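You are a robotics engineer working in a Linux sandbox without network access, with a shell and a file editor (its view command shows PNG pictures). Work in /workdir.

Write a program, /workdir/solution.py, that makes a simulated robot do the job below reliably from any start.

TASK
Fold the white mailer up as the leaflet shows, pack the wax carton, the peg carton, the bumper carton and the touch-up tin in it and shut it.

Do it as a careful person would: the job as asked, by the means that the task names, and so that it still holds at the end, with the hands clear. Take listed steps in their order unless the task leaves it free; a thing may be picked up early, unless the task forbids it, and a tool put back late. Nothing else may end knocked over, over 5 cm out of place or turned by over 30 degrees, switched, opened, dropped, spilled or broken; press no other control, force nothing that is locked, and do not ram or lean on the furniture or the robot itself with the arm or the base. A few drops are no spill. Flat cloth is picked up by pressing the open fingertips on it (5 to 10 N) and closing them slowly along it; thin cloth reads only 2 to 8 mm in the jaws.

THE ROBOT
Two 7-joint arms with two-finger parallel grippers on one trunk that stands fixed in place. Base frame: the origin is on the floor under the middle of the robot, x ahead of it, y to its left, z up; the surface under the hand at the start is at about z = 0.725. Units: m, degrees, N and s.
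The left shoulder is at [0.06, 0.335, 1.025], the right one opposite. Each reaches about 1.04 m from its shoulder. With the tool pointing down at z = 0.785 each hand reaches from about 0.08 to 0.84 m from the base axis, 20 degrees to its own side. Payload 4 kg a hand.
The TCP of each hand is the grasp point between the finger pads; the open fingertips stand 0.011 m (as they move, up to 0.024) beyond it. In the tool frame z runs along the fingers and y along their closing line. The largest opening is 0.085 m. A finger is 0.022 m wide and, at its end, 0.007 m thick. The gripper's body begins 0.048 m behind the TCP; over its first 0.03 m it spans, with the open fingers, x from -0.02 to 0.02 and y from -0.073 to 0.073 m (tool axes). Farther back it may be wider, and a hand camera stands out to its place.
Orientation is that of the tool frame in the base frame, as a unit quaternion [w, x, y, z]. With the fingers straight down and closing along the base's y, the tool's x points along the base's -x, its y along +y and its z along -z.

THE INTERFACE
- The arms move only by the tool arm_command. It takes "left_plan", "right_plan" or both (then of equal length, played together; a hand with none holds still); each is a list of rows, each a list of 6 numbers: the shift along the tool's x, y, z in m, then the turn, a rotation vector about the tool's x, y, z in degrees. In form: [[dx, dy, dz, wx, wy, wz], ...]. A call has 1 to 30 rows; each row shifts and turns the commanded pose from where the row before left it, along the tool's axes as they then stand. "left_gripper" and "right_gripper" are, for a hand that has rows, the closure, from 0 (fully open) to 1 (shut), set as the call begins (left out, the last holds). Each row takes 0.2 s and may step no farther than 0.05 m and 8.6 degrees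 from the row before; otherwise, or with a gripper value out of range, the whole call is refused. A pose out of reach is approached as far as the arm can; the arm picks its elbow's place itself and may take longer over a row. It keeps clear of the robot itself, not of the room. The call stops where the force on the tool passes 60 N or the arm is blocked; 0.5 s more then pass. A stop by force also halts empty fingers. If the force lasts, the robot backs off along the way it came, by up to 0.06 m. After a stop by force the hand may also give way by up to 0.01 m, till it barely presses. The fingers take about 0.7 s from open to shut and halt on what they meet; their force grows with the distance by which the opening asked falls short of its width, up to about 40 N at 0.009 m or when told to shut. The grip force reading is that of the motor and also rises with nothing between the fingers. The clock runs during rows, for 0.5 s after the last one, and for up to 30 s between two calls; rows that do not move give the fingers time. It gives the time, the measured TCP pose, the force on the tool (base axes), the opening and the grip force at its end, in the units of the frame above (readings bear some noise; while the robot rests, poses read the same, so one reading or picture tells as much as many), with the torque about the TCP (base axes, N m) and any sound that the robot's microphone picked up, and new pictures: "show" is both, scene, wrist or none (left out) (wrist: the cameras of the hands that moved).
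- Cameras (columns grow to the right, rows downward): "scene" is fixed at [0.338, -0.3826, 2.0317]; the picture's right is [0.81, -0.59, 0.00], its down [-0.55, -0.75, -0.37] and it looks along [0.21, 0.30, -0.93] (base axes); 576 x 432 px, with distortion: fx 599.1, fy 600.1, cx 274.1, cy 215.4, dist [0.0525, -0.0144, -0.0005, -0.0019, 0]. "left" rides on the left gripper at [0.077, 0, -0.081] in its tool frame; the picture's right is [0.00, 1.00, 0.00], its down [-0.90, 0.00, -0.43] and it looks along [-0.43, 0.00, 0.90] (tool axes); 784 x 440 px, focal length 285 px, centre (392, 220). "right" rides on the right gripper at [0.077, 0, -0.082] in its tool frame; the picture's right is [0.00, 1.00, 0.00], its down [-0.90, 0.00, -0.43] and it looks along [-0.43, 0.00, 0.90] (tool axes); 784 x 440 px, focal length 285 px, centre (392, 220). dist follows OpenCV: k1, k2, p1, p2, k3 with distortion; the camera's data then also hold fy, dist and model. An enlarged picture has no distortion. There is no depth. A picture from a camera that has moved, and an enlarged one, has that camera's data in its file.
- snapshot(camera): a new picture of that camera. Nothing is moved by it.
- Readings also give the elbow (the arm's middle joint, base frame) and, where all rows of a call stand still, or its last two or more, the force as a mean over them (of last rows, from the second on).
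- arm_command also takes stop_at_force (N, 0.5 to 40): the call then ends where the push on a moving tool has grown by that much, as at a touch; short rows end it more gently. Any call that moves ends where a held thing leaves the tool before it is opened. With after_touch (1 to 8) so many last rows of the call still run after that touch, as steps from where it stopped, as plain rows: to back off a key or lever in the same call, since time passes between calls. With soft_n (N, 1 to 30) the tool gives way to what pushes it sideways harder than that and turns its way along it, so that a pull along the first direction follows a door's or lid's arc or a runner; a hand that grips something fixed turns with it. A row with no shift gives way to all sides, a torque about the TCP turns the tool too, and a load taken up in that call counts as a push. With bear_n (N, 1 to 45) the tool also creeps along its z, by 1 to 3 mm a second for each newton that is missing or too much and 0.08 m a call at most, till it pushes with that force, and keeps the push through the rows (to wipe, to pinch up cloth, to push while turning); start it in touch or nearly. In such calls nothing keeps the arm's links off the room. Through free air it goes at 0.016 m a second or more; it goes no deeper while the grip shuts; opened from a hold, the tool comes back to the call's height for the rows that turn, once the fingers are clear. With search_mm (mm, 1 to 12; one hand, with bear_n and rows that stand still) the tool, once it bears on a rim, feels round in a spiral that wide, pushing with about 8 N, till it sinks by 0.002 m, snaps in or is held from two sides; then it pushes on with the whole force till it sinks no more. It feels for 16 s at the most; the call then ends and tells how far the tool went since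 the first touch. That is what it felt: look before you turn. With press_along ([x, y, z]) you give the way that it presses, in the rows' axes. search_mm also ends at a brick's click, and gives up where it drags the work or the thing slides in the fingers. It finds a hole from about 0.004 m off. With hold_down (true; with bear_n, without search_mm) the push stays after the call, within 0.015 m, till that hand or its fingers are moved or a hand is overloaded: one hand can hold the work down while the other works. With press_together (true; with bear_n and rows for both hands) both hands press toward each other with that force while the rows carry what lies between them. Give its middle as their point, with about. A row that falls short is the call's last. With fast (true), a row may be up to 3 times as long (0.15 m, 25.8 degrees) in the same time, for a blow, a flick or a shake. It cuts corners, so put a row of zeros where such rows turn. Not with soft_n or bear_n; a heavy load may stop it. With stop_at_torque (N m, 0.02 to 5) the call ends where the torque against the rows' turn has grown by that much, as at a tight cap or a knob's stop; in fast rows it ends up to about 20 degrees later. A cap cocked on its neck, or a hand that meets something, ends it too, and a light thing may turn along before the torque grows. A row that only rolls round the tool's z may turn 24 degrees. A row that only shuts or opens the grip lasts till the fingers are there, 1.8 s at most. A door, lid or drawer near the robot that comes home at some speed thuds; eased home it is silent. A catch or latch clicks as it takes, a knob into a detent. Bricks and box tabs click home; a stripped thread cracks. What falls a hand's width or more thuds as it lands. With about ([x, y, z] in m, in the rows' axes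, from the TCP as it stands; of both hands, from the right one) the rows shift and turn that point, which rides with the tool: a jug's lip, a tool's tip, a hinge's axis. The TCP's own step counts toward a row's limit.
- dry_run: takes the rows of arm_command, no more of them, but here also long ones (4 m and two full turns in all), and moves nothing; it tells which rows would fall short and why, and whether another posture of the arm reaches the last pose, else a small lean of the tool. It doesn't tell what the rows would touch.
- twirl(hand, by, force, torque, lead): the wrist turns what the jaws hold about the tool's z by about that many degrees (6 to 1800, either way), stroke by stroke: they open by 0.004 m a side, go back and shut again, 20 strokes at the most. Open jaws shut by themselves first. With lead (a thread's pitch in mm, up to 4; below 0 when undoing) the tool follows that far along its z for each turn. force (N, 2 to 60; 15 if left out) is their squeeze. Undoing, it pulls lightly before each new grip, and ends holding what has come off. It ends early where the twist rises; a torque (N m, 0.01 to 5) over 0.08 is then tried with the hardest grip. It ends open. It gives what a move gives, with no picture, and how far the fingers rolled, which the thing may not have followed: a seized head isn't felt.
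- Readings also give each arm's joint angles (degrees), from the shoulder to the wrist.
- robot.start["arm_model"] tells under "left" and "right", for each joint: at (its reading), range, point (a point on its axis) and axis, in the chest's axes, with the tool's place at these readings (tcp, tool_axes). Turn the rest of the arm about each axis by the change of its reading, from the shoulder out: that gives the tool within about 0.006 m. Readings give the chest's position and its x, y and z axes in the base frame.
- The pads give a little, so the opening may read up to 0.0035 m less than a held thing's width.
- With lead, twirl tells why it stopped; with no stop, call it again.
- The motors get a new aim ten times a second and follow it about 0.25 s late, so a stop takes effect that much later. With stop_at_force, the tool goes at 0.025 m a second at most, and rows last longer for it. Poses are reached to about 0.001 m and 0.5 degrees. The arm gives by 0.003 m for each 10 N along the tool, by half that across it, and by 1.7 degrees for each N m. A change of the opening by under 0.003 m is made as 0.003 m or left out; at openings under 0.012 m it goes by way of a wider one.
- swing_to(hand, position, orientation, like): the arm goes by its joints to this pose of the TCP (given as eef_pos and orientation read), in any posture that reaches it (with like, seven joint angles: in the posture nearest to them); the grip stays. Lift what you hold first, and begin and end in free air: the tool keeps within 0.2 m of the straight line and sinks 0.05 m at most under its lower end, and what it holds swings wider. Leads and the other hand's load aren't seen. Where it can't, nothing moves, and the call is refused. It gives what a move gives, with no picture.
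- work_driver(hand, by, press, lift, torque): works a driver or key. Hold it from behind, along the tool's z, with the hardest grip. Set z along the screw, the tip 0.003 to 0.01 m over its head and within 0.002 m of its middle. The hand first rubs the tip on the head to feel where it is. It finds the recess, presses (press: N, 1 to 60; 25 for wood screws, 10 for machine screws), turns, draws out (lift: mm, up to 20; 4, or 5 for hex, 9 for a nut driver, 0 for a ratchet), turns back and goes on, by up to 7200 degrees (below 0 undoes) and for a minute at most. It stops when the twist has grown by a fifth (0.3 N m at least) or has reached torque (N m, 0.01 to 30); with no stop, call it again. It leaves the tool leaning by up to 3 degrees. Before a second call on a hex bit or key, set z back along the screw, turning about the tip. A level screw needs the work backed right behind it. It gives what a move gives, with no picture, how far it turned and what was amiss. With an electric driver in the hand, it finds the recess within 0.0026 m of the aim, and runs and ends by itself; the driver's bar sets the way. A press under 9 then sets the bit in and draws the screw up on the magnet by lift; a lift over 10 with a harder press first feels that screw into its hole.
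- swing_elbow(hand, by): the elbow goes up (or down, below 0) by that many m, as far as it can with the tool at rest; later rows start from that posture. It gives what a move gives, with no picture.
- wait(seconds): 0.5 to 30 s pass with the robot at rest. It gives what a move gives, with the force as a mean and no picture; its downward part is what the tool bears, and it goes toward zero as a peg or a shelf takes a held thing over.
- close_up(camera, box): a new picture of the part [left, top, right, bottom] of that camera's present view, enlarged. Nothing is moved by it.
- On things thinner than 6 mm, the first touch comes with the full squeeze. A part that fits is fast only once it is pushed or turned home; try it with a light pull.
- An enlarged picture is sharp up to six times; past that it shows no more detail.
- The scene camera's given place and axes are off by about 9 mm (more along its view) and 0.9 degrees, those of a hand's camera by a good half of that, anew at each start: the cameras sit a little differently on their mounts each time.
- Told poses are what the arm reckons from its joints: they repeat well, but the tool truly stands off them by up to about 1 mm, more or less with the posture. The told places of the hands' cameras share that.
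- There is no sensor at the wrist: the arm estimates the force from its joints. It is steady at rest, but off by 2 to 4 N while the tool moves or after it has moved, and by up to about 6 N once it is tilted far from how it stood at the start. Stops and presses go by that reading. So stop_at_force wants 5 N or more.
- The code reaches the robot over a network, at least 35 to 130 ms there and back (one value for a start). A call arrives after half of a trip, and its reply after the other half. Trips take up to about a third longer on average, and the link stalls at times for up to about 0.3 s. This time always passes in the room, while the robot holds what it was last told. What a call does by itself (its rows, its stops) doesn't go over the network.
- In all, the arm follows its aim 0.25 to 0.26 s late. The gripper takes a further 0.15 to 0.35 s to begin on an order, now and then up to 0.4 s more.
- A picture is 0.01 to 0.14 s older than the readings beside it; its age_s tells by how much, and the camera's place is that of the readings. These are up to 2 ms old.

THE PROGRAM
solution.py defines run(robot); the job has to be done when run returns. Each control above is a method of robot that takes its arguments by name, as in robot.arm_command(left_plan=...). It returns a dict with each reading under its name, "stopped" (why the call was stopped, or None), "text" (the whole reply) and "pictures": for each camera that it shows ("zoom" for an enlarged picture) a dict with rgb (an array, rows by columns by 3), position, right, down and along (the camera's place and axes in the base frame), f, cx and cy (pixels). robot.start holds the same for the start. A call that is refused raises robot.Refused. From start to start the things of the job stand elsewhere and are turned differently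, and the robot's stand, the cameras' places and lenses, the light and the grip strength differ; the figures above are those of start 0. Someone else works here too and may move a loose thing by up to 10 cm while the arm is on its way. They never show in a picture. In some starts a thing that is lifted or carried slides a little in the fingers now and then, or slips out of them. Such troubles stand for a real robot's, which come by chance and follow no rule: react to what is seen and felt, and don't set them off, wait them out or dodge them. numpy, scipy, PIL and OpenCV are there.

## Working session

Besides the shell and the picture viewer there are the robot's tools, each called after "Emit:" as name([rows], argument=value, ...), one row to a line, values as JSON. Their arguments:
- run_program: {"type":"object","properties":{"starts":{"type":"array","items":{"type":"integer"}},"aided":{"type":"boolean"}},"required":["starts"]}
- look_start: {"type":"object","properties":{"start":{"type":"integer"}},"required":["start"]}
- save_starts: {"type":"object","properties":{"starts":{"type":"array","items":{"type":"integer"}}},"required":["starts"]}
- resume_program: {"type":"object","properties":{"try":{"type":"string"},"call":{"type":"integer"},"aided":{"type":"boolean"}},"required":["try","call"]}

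Start 0 reads:
t: 0.0
left_eef_pos: [0.4324, 0.1562, 1.0529]
left_orientation: [0.0, 0.0, 1.0, 0.0]
left_ft_force: [0.0, 0.0, 0.0]
left_wrist_torque: [0.0, 0.0, 0.0]
left_grip_width: 0.0853
left_finger_force: 0.1
left_joint angles: [-2.0, 18.0, -36.8, 87.5, 10.9, 78.1, 144.3]
left_elbow: [0.1859, 0.3411, 1.4261]
right_eef_pos: [0.5173, -0.254, 0.9706]
right_orientation: [0.0, -0.001, 1.0, 0.0]
right_ft_force: [0.0, 0.0, 0.0]
right_wrist_torque: [0.0, 0.0, 0.0]
right_grip_width: 0.0853
right_finger_force: 0.1
right_joint angles: [-24.5, 36.1, -56.9, 87.8, 31.0, 73.2, 143.5]
right_elbow: [0.278, -0.4379, 1.3678]
chest position: [-0.0, -0.0, 1.0248]
chest axes: [[1.0, 0.0, 0.0], [0.0, 1.0, 0.0], [0.0, 0.0, 1.0]]
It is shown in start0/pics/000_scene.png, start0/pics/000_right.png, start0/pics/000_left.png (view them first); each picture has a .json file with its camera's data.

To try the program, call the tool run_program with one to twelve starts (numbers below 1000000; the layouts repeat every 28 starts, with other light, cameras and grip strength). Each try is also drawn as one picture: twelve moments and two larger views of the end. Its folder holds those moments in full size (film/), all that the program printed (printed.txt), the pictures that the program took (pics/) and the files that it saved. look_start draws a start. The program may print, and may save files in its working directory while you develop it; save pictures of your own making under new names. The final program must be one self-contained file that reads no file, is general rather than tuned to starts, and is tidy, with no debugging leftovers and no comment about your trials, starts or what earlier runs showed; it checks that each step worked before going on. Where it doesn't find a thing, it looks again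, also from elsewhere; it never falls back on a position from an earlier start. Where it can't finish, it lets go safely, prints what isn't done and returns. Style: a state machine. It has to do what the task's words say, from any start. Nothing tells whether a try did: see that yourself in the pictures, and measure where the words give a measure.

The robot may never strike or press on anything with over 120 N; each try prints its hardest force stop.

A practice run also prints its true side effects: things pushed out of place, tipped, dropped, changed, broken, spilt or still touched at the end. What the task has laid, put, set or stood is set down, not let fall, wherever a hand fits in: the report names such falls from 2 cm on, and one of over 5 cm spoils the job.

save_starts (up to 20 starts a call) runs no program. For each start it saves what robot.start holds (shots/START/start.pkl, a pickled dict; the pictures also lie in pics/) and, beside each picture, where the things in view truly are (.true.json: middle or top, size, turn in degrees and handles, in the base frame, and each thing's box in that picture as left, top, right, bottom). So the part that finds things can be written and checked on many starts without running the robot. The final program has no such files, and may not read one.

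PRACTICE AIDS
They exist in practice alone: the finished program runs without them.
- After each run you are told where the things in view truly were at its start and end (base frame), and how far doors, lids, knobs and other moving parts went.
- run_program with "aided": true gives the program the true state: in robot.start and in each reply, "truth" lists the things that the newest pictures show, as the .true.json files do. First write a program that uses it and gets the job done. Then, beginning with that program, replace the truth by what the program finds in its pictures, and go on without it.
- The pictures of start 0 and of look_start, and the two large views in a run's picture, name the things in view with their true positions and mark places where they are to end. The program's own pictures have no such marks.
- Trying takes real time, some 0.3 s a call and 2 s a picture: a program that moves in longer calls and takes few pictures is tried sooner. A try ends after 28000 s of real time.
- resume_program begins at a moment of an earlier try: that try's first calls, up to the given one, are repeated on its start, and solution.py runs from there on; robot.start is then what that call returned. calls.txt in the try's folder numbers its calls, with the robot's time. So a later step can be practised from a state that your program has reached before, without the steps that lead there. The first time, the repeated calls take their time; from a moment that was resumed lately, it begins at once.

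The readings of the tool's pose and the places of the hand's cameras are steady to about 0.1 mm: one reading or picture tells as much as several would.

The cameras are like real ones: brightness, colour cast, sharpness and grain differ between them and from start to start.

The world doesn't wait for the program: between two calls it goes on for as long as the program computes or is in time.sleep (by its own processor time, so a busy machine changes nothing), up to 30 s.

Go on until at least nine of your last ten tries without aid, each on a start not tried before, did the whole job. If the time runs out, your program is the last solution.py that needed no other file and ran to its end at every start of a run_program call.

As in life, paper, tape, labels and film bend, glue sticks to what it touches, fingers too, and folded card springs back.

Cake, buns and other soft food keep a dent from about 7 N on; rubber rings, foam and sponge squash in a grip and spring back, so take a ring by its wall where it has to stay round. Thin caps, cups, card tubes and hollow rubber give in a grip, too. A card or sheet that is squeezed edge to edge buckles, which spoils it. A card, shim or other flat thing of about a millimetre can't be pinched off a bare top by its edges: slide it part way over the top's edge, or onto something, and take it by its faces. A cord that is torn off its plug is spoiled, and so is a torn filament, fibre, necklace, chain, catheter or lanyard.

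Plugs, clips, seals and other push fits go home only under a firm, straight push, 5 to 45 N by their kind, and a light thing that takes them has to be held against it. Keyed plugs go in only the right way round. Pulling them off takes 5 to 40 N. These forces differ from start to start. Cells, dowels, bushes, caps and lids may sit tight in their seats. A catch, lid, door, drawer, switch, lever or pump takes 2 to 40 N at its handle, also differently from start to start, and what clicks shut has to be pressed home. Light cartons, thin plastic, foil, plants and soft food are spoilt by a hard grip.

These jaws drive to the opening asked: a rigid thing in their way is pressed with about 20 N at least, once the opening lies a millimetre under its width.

```bash
cd /workdir; ls -laR . | head -50; cat start0/pics/*.json; nproc; free -g; python3 --version
```

```text
.:
total 16
drwxr-xr-x  4 agent agent 4096 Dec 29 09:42 .
drwxr-xr-x 22 root  root  4096 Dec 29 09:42 ..
drwxr-xr-x  2 agent agent 4096 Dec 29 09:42 pics
drwxr-xr-x  3 agent agent 4096 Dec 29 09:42 start0

./pics:
total 8
drwxr-xr-x 2 agent agent 4096 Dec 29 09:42 .
drwxr-xr-x 4 agent agent 4096 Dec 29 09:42 ..

./start0:
total 12
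drwxr-xr-x 3 agent agent 4096 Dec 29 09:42 .
drwxr-xr-x 4 agent agent 4096 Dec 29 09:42 ..
drwxr-xr-x 2 agent agent 4096 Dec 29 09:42 pics

./start0/pics:
total 1348
drwxr-xr-x 2 agent agent   4096 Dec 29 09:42 .
drwxr-xr-x 3 agent agent   4096 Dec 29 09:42 ..
-rw-r--r-- 1 agent agent    197 Jan  1  1970 000_left.json
-rw-r--r-- 1 agent agent 457957 Jan  1  1970 000_left.png
-rw-r--r-- 1 agent agent    193 Jan  1  1970 000_right.json
-rw-r--r-- 1 agent agent 476503 Jan  1  1970 000_right.png
-rw-r--r-- 1 agent agent    278 Jan  1  1970 000_scene.json
-rw-r--r-- 1 agent agent 419127 Jan  1  1970 000_scene.png
{"position": [0.3551, 0.1559, 1.1336], "right": [-0.0012, 1.0, -0.0007], "down": [0.9018, 0.0014, 0.4322], "along": [0.4322, -0.0002, -0.9018], "f": 284.8, "cx": 392.0, "cy": 220.0, "age_s": 0.123}{"position": [0.4404, -0.255, 1.0521], "right": [-0.002, 1.0, -0.0001], "down": [0.9014, 0.0018, 0.433], "along": [0.433, 0.0007, -0.9014], "f": 284.8, "cx": 392.0, "cy": 220.0, "age_s": 0.097}{"position": [0.338, -0.3826, 2.0317], "right": [0.8095, -0.5871, 0.0], "down": [-0.5465, -0.7536, -0.3652], "along": [0.2144, 0.2957, -0.9309], "f": 599.1, "cx": 274.1, "cy": 215.4, "fy": 600.1, "dist": [0.0525, -0.0144, -0.0005, -0.0019, 0], "model": "radial", "age_s": 0.109}2
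               total        used        free      shared  buff/cache   available
Mem:               3           0           3           0           0           3
Swap:              0           0           0
Python 3.13.15
```

View /workdir/start0/pics/000_scene.png

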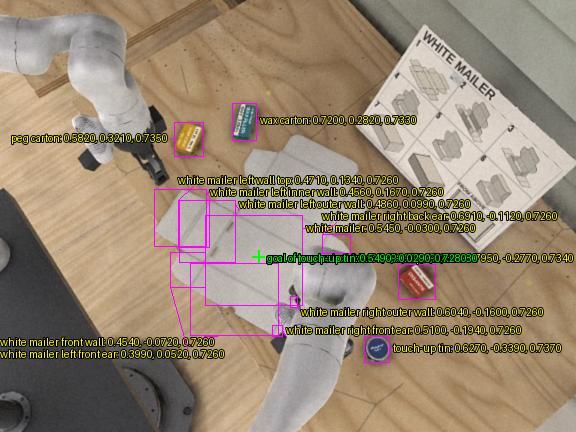

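View /workdir/start0/pics/000_right.png

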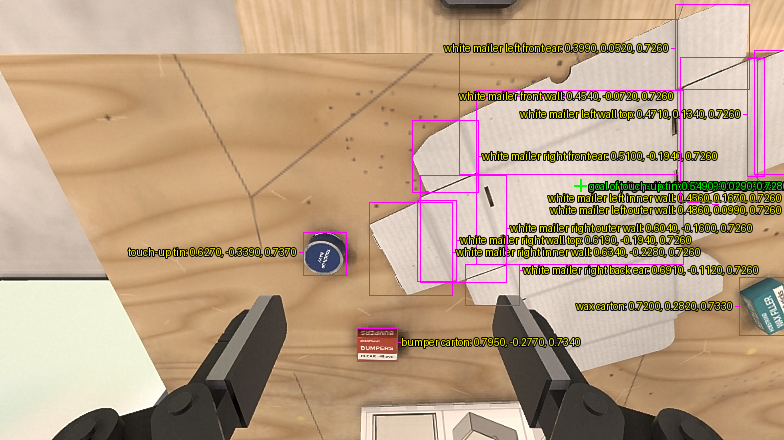

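View /workdir/start0/pics/000_left.png

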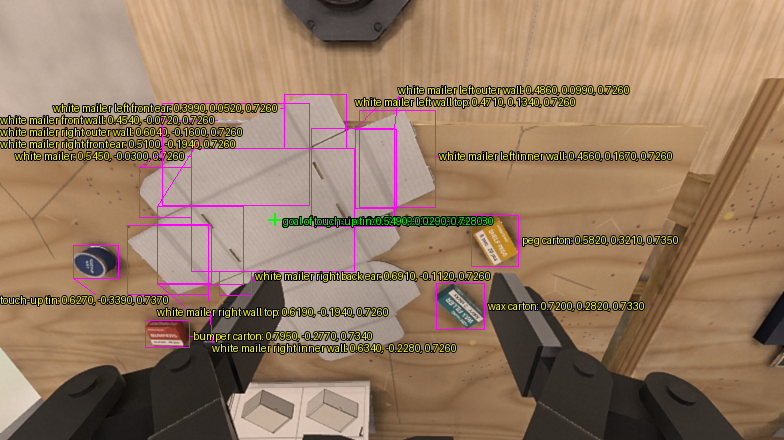

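Emit:
save_starts(starts=[0,1,2,3,4,5,6,7,8,9,10,11,12,13,14,15,16,17,18,19])

```text
shots/0: start.pkl, pics/000_scene.true.json, pics/000_right.true.json, pics/000_left.true.json
shots/1: start.pkl, pics/000_scene.true.json, pics/000_right.true.json, pics/000_left.true.json
shots/2: start.pkl, pics/000_scene.true.json, pics/000_right.true.json, pics/000_left.true.json
shots/3: start.pkl, pics/000_scene.true.json, pics/000_right.true.json, pics/000_left.true.json
shots/4: start.pkl, pics/000_scene.true.json, pics/000_right.true.json, pics/000_left.true.json
shots/5: start.pkl, pics/000_scene.true.json, pics/000_right.true.json, pics/000_left.true.json
shots/6: start.pkl, pics/000_scene.true.json, pics/000_right.true.json, pics/000_left.true.json
shots/7: start.pkl, pics/000_scene.true.json, pics/000_right.true.json, pics/000_left.true.json
shots/8: start.pkl, pics/000_scene.true.json, pics/000_right.true.json, pics/000_left.true.json
shots/9: start.pkl, pics/000_scene.true.json, pics/000_right.true.json, pics/000_left.true.json
shots/10: start.pkl, pics/000_scene.true.json, pics/000_right.true.json, pics/000_left.true.json
shots/11: start.pkl, pics/000_scene.true.json, pics/000_right.true.json, pics/000_left.true.json
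shots/12: start.pkl, pics/000_scene.true.json, pics/000_right.true.json, pics/000_left.true.json
shots/13: start.pkl, pics/000_scene.true.json, pics/000_right.true.json, pics/000_left.true.json
shots/14: start.pkl, pics/000_scene.true.json, pics/000_right.true.json, pics/000_left.true.json
shots/15: start.pkl, pics/000_scene.true.json, pics/000_right.true.json, pics/000_left.true.json
shots/16: start.pkl, pics/000_scene.true.json, pics/000_right.true.json, pics/000_left.true.json
shots/17: start.pkl, pics/000_scene.true.json, pics/000_right.true.json, pics/000_left.true.json
shots/18: start.pkl, pics/000_scene.true.json, pics/000_right.true.json, pics/000_left.true.json
shots/19: start.pkl, pics/000_scene.true.json, pics/000_right.true.json, pics/000_left.true.json
```

Emit:
save_starts(starts=[20,21,22,23,24,25,26,27])

```text
shots/20: start.pkl, pics/000_scene.true.json, pics/000_right.true.json, pics/000_left.true.json
shots/21: start.pkl, pics/000_scene.true.json, pics/000_right.true.json, pics/000_left.true.json
shots/22: start.pkl, pics/000_scene.true.json, pics/000_right.true.json, pics/000_left.true.json
shots/23: start.pkl, pics/000_scene.true.json, pics/000_right.true.json, pics/000_left.true.json
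shots/24: start.pkl, pics/000_scene.true.json, pics/000_right.true.json, pics/000_left.true.json
shots/25: start.pkl, pics/000_scene.true.json, pics/000_right.true.json, pics/000_left.true.json
shots/26: start.pkl, pics/000_scene.true.json, pics/000_right.true.json, pics/000_left.true.json
shots/27: start.pkl, pics/000_scene.true.json, pics/000_right.true.json, pics/000_left.true.json
```

```bash
cd /workdir; ls shots/0 shots/0/pics; python3 -c "
import json
for c in ['scene','left']:
    d=json.load(open(f'shots/0/pics/000_{c}.true.json'))
    print(json.dumps(d,indent=None)[:6000])
    print()
import pickle
s=pickle.load(open('shots/0/start.pkl','rb'))
for k,v in s.items():
    if k!='pictures': print(k, repr(v)[:3000])
for k,v in s['pictures'].items(): print(k,{a:(b if a!='rgb' else b.shape) for a,b in v.items()})
"; pip list 2>/dev/null
```

```text
shots/0:
pics
start.pkl

shots/0/pics:
000_left.json
000_left.png
000_left.true.json
000_right.json
000_right.png
000_right.true.json
000_scene.json
000_scene.png
000_scene.true.json
{"time_s": 0.0, "things": [{"name": "white mailer", "centre": [0.545, -0.03, 0.726], "size": [0.216, 0.133, 0.003], "yaw": -66.0, "tilt": 0, "foot_top_z": [0.725, 0.728], "box": [205, 215, 302, 305]}, {"name": "wax carton", "centre": [0.72, 0.282, 0.733], "size": [0.09, 0.04, 0.017], "yaw": -137.0, "tilt": 0, "foot_top_z": [0.725, 0.742], "box": [232, 103, 256, 140]}, {"name": "white mailer inside", "top": [0.549, -0.029, 0.728], "size": [0.172, 0.106], "yaw": -66.0}, {"name": "peg carton", "centre": [0.582, 0.321, 0.735], "size": [0.07, 0.045, 0.02], "yaw": 34.0, "tilt": 0, "foot_top_z": [0.725, 0.745], "box": [174, 122, 203, 156]}, {"name": "bumper carton", "centre": [0.795, -0.277, 0.734], "size": [0.06, 0.05, 0.018], "yaw": 89.0, "tilt":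 0, "foot_top_z": [0.725, 0.743], "box": [398, 264, 435, 299]}, {"name": "touch-up tin", "centre": [0.627, -0.339, 0.737], "size": [0.05, 0.05, 0.025], "yaw": -21.0, "tilt": 0, "foot_top_z": [0.725, 0.75], "box": [364, 336, 389, 362]}, {"name": "white mailer right front ear", "centre": [0.51, -0.194, 0.726], "handles": [[0.524, -0.215, 0.726]], "moves": "turns", "axis": [-0.91, -0.41, 0.0], "pivot": [0.496, -0.168, 0.726], "now": -0.0, "shut_open": [90.0, 0.0], "box": [272, 325, 282, 336]}, {"name": "white mailer right wall top", "centre": [0.619, -0.194, 0.726], "moves": "turns", "axis": [-0.91, -0.41, 0.0], "pivot": [0.618, -0.191, 0.726], "now": 0.0, "shut_open": [90.0, 0.0]}, {"name": "white mailer right inner wall", "centre": [0.634, -0.228, 0.726], "handles": [[0.645, -0.251, 0.726]], "moves": "turns", "axis": [-0.91, -0.41, 0.0], "pivot": [0.62, -0.197, 0.726], "now": 0.0, "shut_open": [90.0, 0.0]}, {"name": "white mailer right outer wall", "centre": [0.604, -0.16, 0.726], "moves": "turns", "axis": [-0.91, -0.41, 0.0], "pivot": [0.59, -0.129, 0.726], "now": 0.0, "shut_open": [90.0, 0.0], "box": [290, 296, 297, 307]}, {"name": "white mailer front wall", "centre": [0.454, -0.072, 0.726], "moves": "turns", "axis": [-0.41, 0.91, 0.0], "pivot": [0.484, -0.058, 0.726], "now": 0.0, "shut_open": [90.0, 0.0], "box": [190, 263, 278, 335]}, {"name": "white mailer left inner wall", "centre": [0.456, 0.167, 0.726], "handles": [[0.445, 0.19, 0.726]], "moves": "turns", "axis": [0.91, 0.41, 0.0], "pivot": [0.469, 0.136, 0.726], "now": 0.0, "shut_open": [90.0, 0.0], "box": [154, 189, 206, 246]}, {"name": "white mailer left wall top", "centre": [0.471, 0.134, 0.726], "moves": "turns", "axis": [0.91, 0.41, 0.0], "pivot": [0.472, 0.13, 0.726], "now": 0.0, "shut_open": [90.0, 0.0], "box":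 [178, 200, 209, 247]}, {"name": "white mailer right back ear", "centre": [0.691, -0.112, 0.726], "handles": [[0.697, -0.136, 0.726]], "moves": "turns", "axis": [-0.91, -0.41, 0.0], "pivot": [0.68, -0.084, 0.726], "now": 0.0, "shut_open": [90.0, 0.0], "box": [322, 234, 350, 253]}, {"name": "white mailer left outer wall", "centre": [0.486, 0.099, 0.726], "moves": "turns", "axis": [0.91, 0.41, 0.0], "pivot": [0.5, 0.068, 0.726], "now": 0.0, "shut_open": [90.0, 0.0], "box": [179, 200, 235, 262]}, {"name": "white mailer left front ear", "centre": [0.399, 0.052, 0.726], "handles": [[0.392, 0.076, 0.726]], "moves": "turns", "axis": [0.91, 0.41, 0.0], "pivot": [0.409, 0.023, 0.726], "now": -0.0, "shut_open": [90.0, 0.0], "box": [170, 252, 205, 287]}]}

{"time_s": 0.0, "things": [{"name": "white mailer", "centre": [0.545, -0.03, 0.726], "size": [0.216, 0.133, 0.003], "yaw": -66.0, "tilt": 0, "foot_top_z": [0.725, 0.728], "box": [191, 148, 354, 271]}, {"name": "wax carton", "centre": [0.72, 0.282, 0.733], "size": [0.09, 0.04, 0.017], "yaw": -137.0, "tilt": 0, "foot_top_z": [0.725, 0.742], "box": [436, 283, 484, 329]}, {"name": "white mailer inside", "top": [0.549, -0.029, 0.728], "size": [0.172, 0.106], "yaw": -66.0}, {"name": "peg carton", "centre": [0.582, 0.321, 0.735], "size": [0.07, 0.045, 0.02], "yaw": 34.0, "tilt": 0, "foot_top_z": [0.725, 0.745], "box": [471, 215, 518, 266]}, {"name": "bumper carton", "centre": [0.795, -0.277, 0.734], "size": [0.06, 0.05, 0.018], "yaw": 89.0, "tilt": 0, "foot_top_z": [0.725, 0.743], "box": [145, 320, 189, 347]}, {"name": "touch-up tin", "centre": [0.627, -0.339, 0.737], "size": [0.05, 0.05, 0.025], "yaw": -21.0, "tilt": 0, "foot_top_z": [0.725, 0.75], "box": [73, 245, 118, 278]}, {"name": "white mailer right front ear", "centre": [0.51, -0.194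, 0.726], "handles": [[0.524, -0.215, 0.726]], "moves": "turns", "axis": [-0.91, -0.41, 0.0], "pivot": [0.496, -0.168, 0.726], "now": -0.0, "shut_open": [90.0, 0.0], "box": [139, 167, 191, 217]}, {"name": "white mailer right wall top", "centre": [0.619, -0.194, 0.726], "moves": "turns", "axis": [-0.91, -0.41, 0.0], "pivot": [0.618, -0.191, 0.726], "now": 0.0, "shut_open": [90.0, 0.0], "box": [157, 224, 211, 283]}, {"name": "white mailer right inner wall", "centre": [0.634, -0.228, 0.726], "handles": [[0.645, -0.251, 0.726]], "moves": "turns", "axis": [-0.91, -0.41, 0.0], "pivot": [0.62, -0.197, 0.726], "now": 0.0, "shut_open": [90.0, 0.0], "box": [127, 225, 208, 294]}, {"name": "white mailer right outer wall", "centre": [0.604, -0.16, 0.726], "moves": "turns", "axis": [-0.91, -0.41, 0.0], "pivot": [0.59, -0.129, 0.726], "now": 0.0, "shut_open": [90.0, 0.0], "box": [157, 206, 243, 284]}, {"name": "white mailer front wall", "centre": [0.454, -0.072, 0.726], "moves": "turns", "axis": [-0.41, 0.91, 0.0], "pivot": [0.484, -0.058, 0.726], "now": 0.0, "shut_open": [90.0, 0.0], "box": [162, 103, 309, 205]}, {"name": "white mailer left inner wall", "centre": [0.456, 0.167, 0.726], "handles": [[0.445, 0.19, 0.726]], "moves": "turns", "axis": [0.91, 0.41, 0.0], "pivot": [0.469, 0.136, 0.726], "now": 0.0, "shut_open": [90.0, 0.0], "box": [359, 110, 435, 207]}, {"name": "white mailer left wall top", "centre": [0.471, 0.134, 0.726], "moves": "turns", "axis": [0.91, 0.41, 0.0], "pivot": [0.472, 0.13, 0.726], "now": 0.0, "shut_open": [90.0, 0.0], "box": [355, 129, 396, 208]}, {"name": "white mailer right back ear", "centre": [0.691, -0.112, 0.726], "handles": [[0.697, -0.136, 0.726]], "moves": "turns", "axis": [-0.91, -0.41, 0.0], "pivot": [0.68, -0.084, 0.726], "now": 0.0, "shut_open":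 [90.0, 0.0], "box": [219, 271, 251, 295]}, {"name": "white mailer left outer wall", "centre": [0.486, 0.099, 0.726], "moves": "turns", "axis": [0.91, 0.41, 0.0], "pivot": [0.5, 0.068, 0.726], "now": 0.0, "shut_open": [90.0, 0.0], "box": [311, 128, 394, 226]}, {"name": "white mailer left front ear", "centre": [0.399, 0.052, 0.726], "handles": [[0.392, 0.076, 0.726]], "moves": "turns", "axis": [0.91, 0.41, 0.0], "pivot": [0.409, 0.023, 0.726], "now": -0.0, "shut_open": [90.0, 0.0], "box": [284, 94, 346, 148]}]}

stopped None
text 't: 0.0\nleft_eef_pos: [0.4324, 0.1562, 1.0529]\nleft_orientation: [0.0, 0.0, 1.0, 0.0]\nleft_ft_force: [0.0, 0.0, 0.0]\nleft_wrist_torque: [0.0, 0.0, 0.0]\nleft_grip_width: 0.0853\nleft_finger_force: 0.1\nleft_joint angles: [-2.0, 18.0, -36.8, 87.5, 10.9, 78.1, 144.3]\nleft_elbow: [0.1859, 0.3411, 1.4261]\nright_eef_pos: [0.5173, -0.254, 0.9706]\nright_orientation: [0.0, -0.001, 1.0, 0.0]\nright_ft_force: [0.0, 0.0, 0.0]\nright_wrist_torque: [0.0, 0.0, 0.0]\nright_grip_width: 0.0853\nright_finger_force: 0.1\nright_joint angles: [-24.5, 36.1, -56.9, 87.8, 31.0, 73.2, 143.5]\nright_elbow: [0.278, -0.4379, 1.3678]\nchest position: [-0.0, -0.0, 1.0248]\nchest axes: [[1.0, 0.0, 0.0], [0.0, 1.0, 0.0], [0.0, 0.0, 1.0]]'
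t 0.0
left_eef_pos [0.4324, 0.1562, 1.0529]
left_orientation [0.0, 0.0, 1.0, 0.0]
left_ft_force [0.0, 0.0, 0.0]
left_wrist_torque [0.0, 0.0, 0.0]
left_grip_width 0.0853
left_finger_force 0.1
left_joint angles [-2.0, 18.0, -36.8, 87.5, 10.9, 78.1, 144.3]
left_elbow [0.1859, 0.3411, 1.4261]
right_eef_pos [0.5173, -0.254, 0.9706]
right_orientation [0.0, -0.001, 1.0, 0.0]
right_ft_force [0.0, 0.0, 0.0]
right_wrist_torque [0.0, 0.0, 0.0]
right_grip_width 0.0853
right_finger_force 0.1
right_joint angles [-24.5, 36.1, -56.9, 87.8, 31.0, 73.2, 143.5]
right_elbow [0.278, -0.4379, 1.3678]
chest position [-0.0, -0.0, 1.0248]
chest axes [[1.0, 0.0, 0.0], [0.0, 1.0, 0.0], [0.0, 0.0, 1.0]]
arm_model {'left': {'at': [-2.03, 17.99, -36.77, 87.52, 10.87, 78.09, 144.35], 'range': [[-175.0, 175.0], [-126.0, 126.0], [-175.0, 175.0], [2.0, 145.0], [-175.0, 175.0], [-117.0, 117.0], [-175.0, 175.0]], 'point': [[0.06, 0.33, -0.1284], [0.0598, 0.3354, 0.0], [0.1245, 0.344, 0.2001], [0.186, 0.3411, 0.4014], [0.3483, 0.217, 0.3596], [0.4325, 0.1565, 0.3377], [0.4324, 0.1562, 0.1703]], 'axis': [[0.0, 0.0, -1.0], [-0.0354, 0.9994, 0.0], [0.3087, 0.0109, 0.9511], [0.5406, 0.8207, -0.1849], [0.7952, -0.5703, -0.2061], [0.5827, 0.8127, -0.0003], [0.0, -0.0004, -1.0]], 'slides': [False, False, False, False, False, False, False], 'tcp': [0.4324, 0.1562, 0.0282], 'tool_axes': [[-1.0, -0.0002, 0.0], [-0.0002, 1.0, -0.0004], [0.0, -0.0004, -1.0]]}, 'right': {'at': [-24.5, 36.05, -56.93, 87.76, 31.03, 73.15, 143.53], 'range': [[-175.0, 175.0], [-126.0, 126.0], [-175.0, 175.0], [2.0, 145.0], [-175.0, 175.0], [-117.0, 117.0], [-175.0, 175.0]], 'point': [[0.06, -0.33, -0.1284], [0.0578, -0.3349, 0.0], [0.1678, -0.392, 0.1701], [0.278, -0.4384, 0.3433], [0.4358, -0.3147, 0.2862], [0.5172, -0.2542, 0.2555], [0.5172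, -0.2541, 0.0881]], 'axis': [[0.0, 0.0, 1.0], [0.4146, 0.91, 0.0], [-0.5355, 0.244, -0.8085], [-0.3903, 0.7775, 0.4932], [-0.7693, -0.5697, 0.2893], [-0.5952, 0.8036, -0.0003], [-0.0006, -0.0001, 1.0]], 'slides': [False, False, False, False, False, False, False], 'tcp': [0.5173, -0.2541, -0.054], 'tool_axes': [[-1.0, -0.0011, -0.0006], [-0.0011, 1.0, 0.0001], [0.0006, 0.0001, -1.0]]}}
scene {'position': array([ 0.338 , -0.3826,  2.0317]), 'right': array([ 0.8095, -0.5871,  0.    ]), 'down': array([-0.5465, -0.7536, -0.3652]), 'along': array([ 0.2144,  0.2957, -0.9309]), 'f': 599.1, 'cx': 274.1, 'cy': 215.4, 'fy': 600.1, 'dist': array([ 0.0525, -0.0144, -0.0005, -0.0019,  0.    ]), 'model': 'radial', 'age_s': 0.109, 'rgb': (432, 576, 3)}
right {'position': array([ 0.4404, -0.255 ,  1.0521]), 'right': array([-2.e-03,  1.e+00, -1.e-04]), 'down': array([0.9014, 0.0018, 0.433 ]), 'along': array([ 4.330e-01,  7.000e-04, -9.014e-01]), 'f': 284.8, 'cx': 392.0, 'cy': 220.0, 'age_s': 0.097, 'rgb': (440, 784, 3)}
left {'position': array([0.3551, 0.1559, 1.1336]), 'right': array([-1.2e-03,  1.0e+00, -7.0e-04]), 'down': array([0.9018, 0.0014, 0.4322]), 'along': array([ 4.322e-01, -2.000e-04, -9.018e-01]), 'f': 284.8, 'cx': 392.0, 'cy': 220.0, 'age_s': 0.123, 'rgb': (440, 784, 3)}
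```

```bash
cd /workdir; python3 -c "
import json,pickle,numpy as np
from PIL import Image
for s in range(28):
    th={}
    for c in ['scene','left','right']:
        for t in json.load(open(f'shots/{s}/pics/000_{c}.true.json'))['things']: th[t['name']]=t
    st=pickle.load(open(f'shots/{s}/start.pkl','rb'))
    print(s, [ (n.replace('white ',''),t.get('centre'),t.get('size'),t.get('yaw')) for n,t in th.items() if 'size' in t and 'inside' not in n])
    print('     ',st['left_eef_pos'],st['right_eef_pos'],st['chest position'], st['pictures']['scene']['position'])
W=Image.new('RGB',(576*4,432*4))
for k in range(2):
  W=Image.new('RGB',(576*4,432*4))
  for s in range(14):
    st=pickle.load(open(f'shots/{s+14*k}/start.pkl','rb'))
    W.paste(Image.fromarray(st['pictures']['scene']['rgb']),((s%4)*576,(s//4)*432))
  W.save(f'/tmp/m{k}.png')
"; python3 -c "
import numpy,scipy,cv2,PIL;print(numpy.__version__,scipy.__version__,cv2.__version__,PIL.__version__)
import importlib
for m in ['mujoco','matplotlib','torch','sklearn','numba','skimage']:
    try: importlib.import_module(m); print(m,'ok')
    except Exception as e: print(m,'no')
"; which gcc g++ cc
```

```text
0 [('mailer', [0.545, -0.03, 0.726], [0.216, 0.133, 0.003], -66.0), ('wax carton', [0.72, 0.282, 0.733], [0.09, 0.04, 0.017], -137.0), ('peg carton', [0.582, 0.321, 0.735], [0.07, 0.045, 0.02], 34.0), ('bumper carton', [0.795, -0.277, 0.734], [0.06, 0.05, 0.018], 89.0), ('touch-up tin', [0.627, -0.339, 0.737], [0.05, 0.05, 0.025], -21.0)]
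      [0.4324, 0.1562, 1.0529] [0.5173, -0.254, 0.9706] [-0.0, -0.0, 1.0248] [ 0.338  -0.3826  2.0317]
1 [('mailer', [0.584, -0.089, 0.726], [0.216, 0.133, 0.003], -73.0), ('wax carton', [0.865, 0.287, 0.733], [0.09, 0.04, 0.017], -156.0), ('peg carton', [0.566, 0.379, 0.735], [0.07, 0.045, 0.02], -83.0), ('bumper carton', [0.773, -0.268, 0.734], [0.06, 0.05, 0.018], -5.0), ('touch-up tin', [0.58, -0.433, 0.737], [0.05, 0.05, 0.025], 56.0)]
      [0.517, 0.1672, 1.0332] [0.4679, -0.2761, 1.0309] [0.0001, 0.0001, 1.0248] [0.4028 0.1402 1.8133]
2 [('mailer', [0.55, -0.07, 0.726], [0.216, 0.133, 0.003], -118.0), ('wax carton', [0.815, 0.138, 0.733], [0.09, 0.04, 0.017], 136.0), ('peg carton', [0.497, 0.251, 0.735], [0.07, 0.045, 0.02], 133.0), ('bumper carton', [0.776, -0.394, 0.734], [0.06, 0.05, 0.018], 71.0), ('touch-up tin', [0.533, -0.356, 0.737], [0.05, 0.05, 0.025], -3.0)]
      [0.5085, 0.1914, 0.9825] [0.5186, -0.3781, 1.0464] [0.0002, -0.0, 1.0248] [0.2578 0.1043 1.7627]
3 [('mailer', [0.614, -0.044, 0.726], [0.216, 0.133, 0.003], -81.0), ('wax carton', [0.604, 0.351, 0.733], [0.09, 0.04, 0.017], -59.0), ('peg carton', [0.747, 0.235, 0.735], [0.07, 0.045, 0.02], 112.0), ('bumper carton', [0.722, -0.409, 0.734], [0.06, 0.05, 0.018], -55.0), ('touch-up tin', [0.545, -0.345, 0.737], [0.05, 0.05, 0.025], -153.0)]
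      [0.5211, 0.1552, 0.965] [0.5478, -0.3043, 0.9901] [0.0, 0.0001, 1.0247] [ 0.5336 -0.0766  1.801 ]
4 [('mailer', [0.554, -0.059, 0.726], [0.216, 0.133, 0.003], -98.0), ('wax carton', [0.681, 0.274, 0.733], [0.09, 0.04, 0.017], -143.0), ('peg carton', [0.844, 0.191, 0.735], [0.07, 0.045, 0.02], -162.0), ('bumper carton', [0.62, -0.351, 0.734], [0.06, 0.05, 0.018], -82.0), ('touch-up tin', [0.729, -0.304, 0.737], [0.05, 0.05, 0.025], 33.0)]
      [0.5157, 0.1713, 1.0365] [0.478, -0.2582, 1.0107] [-0.0, -0.0, 1.0249] [ 0.5106 -0.0376  1.7382]
5 [('mailer', [0.554, 0.044, 0.726], [0.216, 0.133, 0.003], -121.0), ('wax carton', [0.478, 0.37, 0.733], [0.09, 0.04, 0.017], 64.0), ('peg carton', [0.76, 0.302, 0.735], [0.07, 0.045, 0.02], 134.0), ('bumper carton', [0.624, -0.257, 0.734], [0.06, 0.05, 0.018], 109.0), ('touch-up tin', [0.654, -0.401, 0.737], [0.05, 0.05, 0.025], -160.0)]
      [0.5093, 0.2782, 1.0288] [0.5212, -0.153, 0.9624] [0.0, -0.0, 1.0247] [ 0.3272 -0.3276  2.0785]
6 [('mailer', [0.586, -0.049, 0.726], [0.216, 0.133, 0.003], -118.0), ('wax carton', [0.549, 0.254, 0.733], [0.09, 0.04, 0.017], 9.0), ('peg carton', [0.828, 0.137, 0.735], [0.07, 0.045, 0.02], 161.0), ('bumper carton', [0.584, -0.353, 0.734], [0.06, 0.05, 0.018], -154.0), ('touch-up tin', [0.678, -0.388, 0.737], [0.05, 0.05, 0.025], -162.0)]
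      [0.5036, 0.2041, 0.9622] [0.4966, -0.2209, 0.9767] [0.0001, -0.0001, 1.025] [ 0.4997 -0.0603  1.7669]
7 [('mailer', [0.56, 0.028, 0.726], [0.216, 0.133, 0.003], -64.0), ('wax carton', [0.719, 0.349, 0.733], [0.09, 0.04, 0.017], -105.0), ('peg carton', [0.492, 0.462, 0.735], [0.07, 0.045, 0.02], 21.0), ('bumper carton', [0.777, -0.354, 0.734], [0.06, 0.05, 0.018], 22.0), ('touch-up tin', [0.853, -0.11, 0.737], [0.05, 0.05, 0.025], -121.0)]
      [0.4548, 0.2973, 1.0421] [0.4356, -0.1471, 1.0551] [0.0001, 0.0, 1.0249] [ 0.2405 -0.1101  1.8043]
8 [('mailer', [0.689, -0.015, 0.726], [0.216, 0.133, 0.003], 62.0), ('wax carton', [0.659, 0.276, 0.733], [0.09, 0.04, 0.017], -22.0), ('peg carton', [0.65, 0.373, 0.735], [0.07, 0.045, 0.02], 176.0), ('bumper carton', [0.72, -0.368, 0.734], [0.06, 0.05, 0.018], 156.0), ('touch-up tin', [0.622, -0.356, 0.737], [0.05, 0.05, 0.025], -162.0)]
      [0.4952, 0.2241, 0.9861] [0.4737, -0.2668, 1.0204] [-0.0001, 0.0001, 1.0249] [0.3388 0.2857 2.0814]
9 [('mailer', [0.562, 0.037, 0.726], [0.216, 0.133, 0.003], -70.0), ('wax carton', [0.626, 0.329, 0.733], [0.09, 0.04, 0.017], -159.0), ('peg carton', [0.508, 0.489, 0.735], [0.07, 0.045, 0.02], -114.0), ('bumper carton', [0.683, -0.366, 0.734], [0.06, 0.05, 0.018], 71.0), ('touch-up tin', [0.832, -0.167, 0.737], [0.05, 0.05, 0.025], 144.0)]
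      [0.5215, 0.3316, 0.9805] [0.5023, -0.2078, 0.9898] [-0.0001, -0.0001, 1.0248] [0.4409 0.0446 1.8811]
10 [('mailer', [0.538, 0.1, 0.726], [0.216, 0.133, 0.003], -100.0), ('wax carton', [0.708, 0.463, 0.733], [0.09, 0.04, 0.017], 12.0), ('peg carton', [0.788, 0.291, 0.735], [0.07, 0.045, 0.02], -137.0), ('bumper carton', [0.688, -0.157, 0.734], [0.06, 0.05, 0.018], -40.0), ('touch-up tin', [0.56, -0.211, 0.737], [0.05, 0.05, 0.025], 36.0)]
      [0.5048, 0.3433, 1.0577] [0.4424, -0.1264, 1.0389] [-0.0, -0.0, 1.0249] [0.516  0.1512 1.7824]
11 [('mailer', [0.56, -0.016, 0.726], [0.216, 0.133, 0.003], -67.0), ('wax carton', [0.599, 0.387, 0.733], [0.09, 0.04, 0.017], 4.0), ('peg carton', [0.703, 0.286, 0.735], [0.07, 0.045, 0.02], -53.0), ('bumper carton', [0.839, -0.29, 0.734], [0.06, 0.05, 0.018], 172.0), ('touch-up tin', [0.516, -0.282, 0.737], [0.05, 0.05, 0.025], 180.0)]
      [0.4881, 0.2387, 1.0065] [0.5574, -0.2873, 0.9746] [-0.0, 0.0, 1.0249] [ 0.4854 -0.0697  1.8012]
12 [('mailer', [0.548, -0.125, 0.726], [0.216, 0.133, 0.003], -88.0), ('wax carton', [0.735, 0.147, 0.733], [0.09, 0.04, 0.017], 64.0), ('peg carton', [0.906, 0.203, 0.735], [0.07, 0.045, 0.02], -41.0), ('bumper carton', [0.733, -0.375, 0.734], [0.06, 0.05, 0.018], -171.0), ('touch-up tin', [0.607, -0.515, 0.737], [0.05, 0.05, 0.025], 168.0)]
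      [0.4595, 0.5827, 1.0402] [0.4762, -0.262, 1.0481] [0.0001, 0.0002, 1.0249] [0.2226 0.0315 1.8619]
13 [('mailer', [0.667, -0.096, 0.726], [0.216, 0.133, 0.003], 93.0), ('wax carton', [0.593, 0.235, 0.733], [0.09, 0.04, 0.017], 174.0), ('peg carton', [0.733, 0.3, 0.735], [0.07, 0.045, 0.02], 140.0), ('bumper carton', [0.492, -0.308, 0.734], [0.06, 0.05, 0.018], 40.0), ('touch-up tin', [0.851, -0.398, 0.737], [0.05, 0.05, 0.025], -179.0)]
      [0.4407, 0.1323, 1.0628] [0.5315, -0.329, 0.9741] [0.0, -0.0, 1.0249] [ 0.5094 -0.0199  1.7849]
14 [('mailer', [0.645, -0.17, 0.726], [0.216, 0.133, 0.003], 32.0), ('wax carton', [0.709, 0.208, 0.733], [0.09, 0.04, 0.017], -137.0), ('peg carton', [0.533, 0.312, 0.735], [0.07, 0.045, 0.02], 51.0), ('bumper carton', [0.751, -0.393, 0.734], [0.06, 0.05, 0.018], -155.0), ('touch-up tin', [0.571, -0.52, 0.737], [0.05, 0.05, 0.025], 42.0)]
      [0.5352, 0.0945, 1.0044] [0.5065, -0.3598, 1.0088] [-0.0001, -0.0, 1.0248] [ 0.4975 -0.0485  1.8602]
15 [('mailer', [0.515, -0.077, 0.726], [0.216, 0.133, 0.003], -93.0), ('wax carton', [0.817, 0.167, 0.733], [0.09, 0.04, 0.017], 60.0), ('peg carton', [0.668, 0.251, 0.735], [0.07, 0.045, 0.02], 107.0), ('bumper carton', [0.687, -0.329, 0.734], [0.06, 0.05, 0.018], 91.0), ('touch-up tin', [0.636, -0.461, 0.737], [0.05, 0.05, 0.025], 106.0)]
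      [0.4524, 0.0824, 1.0392] [0.5509, -0.3217, 0.969] [0.0001, -0.0001, 1.0248] [ 0.4844 -0.2141  1.7671]
16 [('mailer', [0.533, -0.031, 0.726], [0.216, 0.133, 0.003], -108.0), ('wax carton', [0.777, 0.22, 0.733], [0.09, 0.04, 0.017], 58.0), ('peg carton', [0.611, 0.316, 0.735], [0.07, 0.045, 0.02], -17.0), ('bumper carton', [0.838, -0.275, 0.734], [0.06, 0.05, 0.018], -159.0), ('touch-up tin', [0.607, -0.468, 0.737], [0.05, 0.05, 0.025], 65.0)]
      [0.4405, 0.1307, 1.0534] [0.4972, -0.219, 1.0123] [-0.0, -0.0001, 1.0248] [ 0.4905 -0.0476  1.8094]
17 [('mailer', [0.577, 0.045, 0.726], [0.216, 0.133, 0.003], -94.0), ('wax carton', [0.721, 0.332, 0.733], [0.09, 0.04, 0.017], 113.0), ('peg carton', [0.544, 0.4, 0.735], [0.07, 0.045, 0.02], 48.0), ('bumper carton', [0.78, -0.201, 0.734], [0.06, 0.05, 0.018], 164.0), ('touch-up tin', [0.732, -0.326, 0.737], [0.05, 0.05, 0.025], -133.0)]
      [0.5311, 0.2253, 0.9607] [0.4456, -0.1135, 1.0647] [-0.0, -0.0001, 1.0247] [0.4131 0.0292 1.8083]
18 [('mailer', [0.585, -0.007, 0.726], [0.216, 0.133, 0.003], -110.0), ('wax carton', [0.557, 0.258, 0.733], [0.09, 0.04, 0.017], -113.0), ('peg carton', [0.705, 0.331, 0.735], [0.07, 0.045, 0.02], 70.0), ('bumper carton', [0.721, -0.424, 0.734], [0.06, 0.05, 0.018], 160.0), ('touch-up tin', [0.639, -0.28, 0.737], [0.05, 0.05, 0.025], -33.0)]
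      [0.4893, 0.2353, 0.997] [0.4828, -0.2496, 1.0558] [0.0002, 0.0001, 1.0249] [ 0.5252 -0.0165  1.7861]
19 [('mailer', [0.571, -0.002, 0.726], [0.216, 0.133, 0.003], -98.0), ('wax carton', [0.772, 0.29, 0.733], [0.09, 0.04, 0.017], -150.0), ('peg carton', [0.577, 0.382, 0.735], [0.07, 0.045, 0.02], -46.0), ('bumper carton', [0.733, -0.36, 0.734], [0.06, 0.05, 0.018], 154.0), ('touch-up tin', [0.618, -0.316, 0.737], [0.05, 0.05, 0.025], 24.0)]
      [0.4946, 0.2256, 1.0462] [0.4889, -0.2376, 1.0479] [-0.0001, 0.0001, 1.0248] [ 0.4627 -0.2897  1.7708]
20 [('mailer', [0.564, -0.109, 0.726], [0.216, 0.133, 0.003], -72.0), ('wax carton', [0.494, 0.231, 0.733], [0.09, 0.04, 0.017], -50.0), ('peg carton', [0.644, 0.168, 0.735], [0.07, 0.045, 0.02], -61.0), ('bumper carton', [0.72, -0.381, 0.734], [0.06, 0.05, 0.018], 60.0), ('touch-up tin', [0.488, -0.456, 0.737], [0.05, 0.05, 0.025], 159.0)]
      [0.5257, 0.1384, 0.9946] [0.4952, -0.2925, 1.0423] [-0.0, -0.0002, 1.0248] [ 0.2355 -0.4071  2.0988]
21 [('mailer', [0.557, 0.047, 0.726], [0.216, 0.133, 0.003], -63.0), ('wax carton', [0.584, 0.343, 0.733], [0.09, 0.04, 0.017], 22.0), ('peg carton', [0.763, 0.335, 0.735], [0.07, 0.045, 0.02], -27.0), ('bumper carton', [0.517, -0.277, 0.734], [0.06, 0.05, 0.018], 6.0), ('touch-up tin', [0.792, -0.166, 0.737], [0.05, 0.05, 0.025], -114.0)]
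      [0.5028, 0.205, 1.0223] [0.5067, -0.1966, 1.0112] [-0.0002, -0.0, 1.025] [ 0.4093 -0.1546  1.7038]
22 [('mailer', [0.552, 0.147, 0.726], [0.216, 0.133, 0.003], -103.0), ('wax carton', [0.733, 0.516, 0.733], [0.09, 0.04, 0.017], -18.0), ('peg carton', [0.617, 0.525, 0.735], [0.07, 0.045, 0.02], 70.0), ('bumper carton', [0.653, -0.32, 0.734], [0.06, 0.05, 0.018], -12.0), ('touch-up tin', [0.738, -0.174, 0.737], [0.05, 0.05, 0.025], -82.0)]
      [0.5259, 0.4265, 1.0061] [0.4552, -0.065, 0.9686] [0.0, -0.0001, 1.0248] [ 0.4488 -0.1069  1.7953]
23 [('mailer', [0.572, -0.053, 0.726], [0.216, 0.133, 0.003], -88.0), ('wax carton', [0.752, 0.289, 0.733], [0.09, 0.04, 0.017], -166.0), ('peg carton', [0.716, 0.172, 0.735], [0.07, 0.045, 0.02], 169.0), ('bumper carton', [0.694, -0.319, 0.734], [0.06, 0.05, 0.018], 143.0), ('touch-up tin', [0.863, -0.296, 0.737], [0.05, 0.05, 0.025], 59.0)]
      [0.5213, 0.1536, 0.9764] [0.4759, -0.2621, 1.056] [0.0002, -0.0001, 1.0249] [ 0.4864 -0.1125  1.7347]
24 [('mailer', [0.596, -0.004, 0.726], [0.216, 0.133, 0.003], -85.0), ('wax carton', [0.646, 0.406, 0.733], [0.09, 0.04, 0.017], 0.0), ('peg carton', [0.544, 0.339, 0.735], [0.07, 0.045, 0.02], -93.0), ('bumper carton', [0.639, -0.374, 0.734], [0.06, 0.05, 0.018], -41.0), ('touch-up tin', [0.737, -0.234, 0.737], [0.05, 0.05, 0.025], 42.0)]
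      [0.5227, 0.2807, 1.0073] [0.5106, -0.1853, 0.9683] [0.0003, -0.0001, 1.0248] [ 0.4833 -0.0972  1.7968]
25 [('mailer', [0.541, 0.033, 0.726], [0.216, 0.133, 0.003], -87.0), ('wax carton', [0.787, 0.294, 0.733], [0.09, 0.04, 0.017], -69.0), ('peg carton', [0.641, 0.329, 0.735], [0.07, 0.045, 0.02], -164.0), ('bumper carton', [0.708, -0.175, 0.734], [0.06, 0.05, 0.018], 178.0), ('touch-up tin', [0.605, -0.314, 0.737], [0.05, 0.05, 0.025], 140.0)]
      [0.4805, 0.2547, 1.0381] [0.5055, -0.1993, 1.016] [0.0001, -0.0001, 1.0248] [0.4694 0.1201 1.7555]
26 [('mailer', [0.54, 0.026, 0.726], [0.216, 0.133, 0.003], -77.0), ('wax carton', [0.792, 0.29, 0.733], [0.09, 0.04, 0.017], 125.0), ('peg carton', [0.611, 0.417, 0.735], [0.07, 0.045, 0.02], -175.0), ('bumper carton', [0.76, -0.193, 0.734], [0.06, 0.05, 0.018], -68.0), ('touch-up tin', [0.712, -0.343, 0.737], [0.05, 0.05, 0.025], 119.0)]
      [0.4725, 0.2704, 1.0432] [0.5103, -0.1857, 1.0061] [-0.0001, 0.0, 1.025] [ 0.4075 -0.1667  1.7591]
27 [('mailer', [0.582, 0.065, 0.726], [0.216, 0.133, 0.003], -116.0), ('wax carton', [0.761, 0.398, 0.733], [0.09, 0.04, 0.017], -145.0), ('peg carton', [0.632, 0.474, 0.735], [0.07, 0.045, 0.02], 55.0), ('bumper carton', [0.892, -0.173, 0.734], [0.06, 0.05, 0.018], 82.0), ('touch-up tin', [0.645, -0.238, 0.737], [0.05, 0.05, 0.025], 155.0)]
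      [0.4803, 0.2545, 1.022] [0.522, -0.1506, 1.0059] [0.0001, 0.0002, 1.0248] [0.5232 0.3267 1.7685]
2.3.5 1.16.1 4.12.0 12.3.0
mujoco ok
matplotlib no
torch no
sklearn no
numba no
skimage nowhich: no gcc in (/usr/local/sbin:/usr/local/bin:/usr/sbin:/usr/bin:/sbin:/bin)
which: no g++ in (/usr/local/sbin:/usr/local/bin:/usr/sbin:/usr/bin:/sbin:/bin)
which: no cc in (/usr/local/sbin:/usr/local/bin:/usr/sbin:/usr/bin:/sbin:/bin)
```

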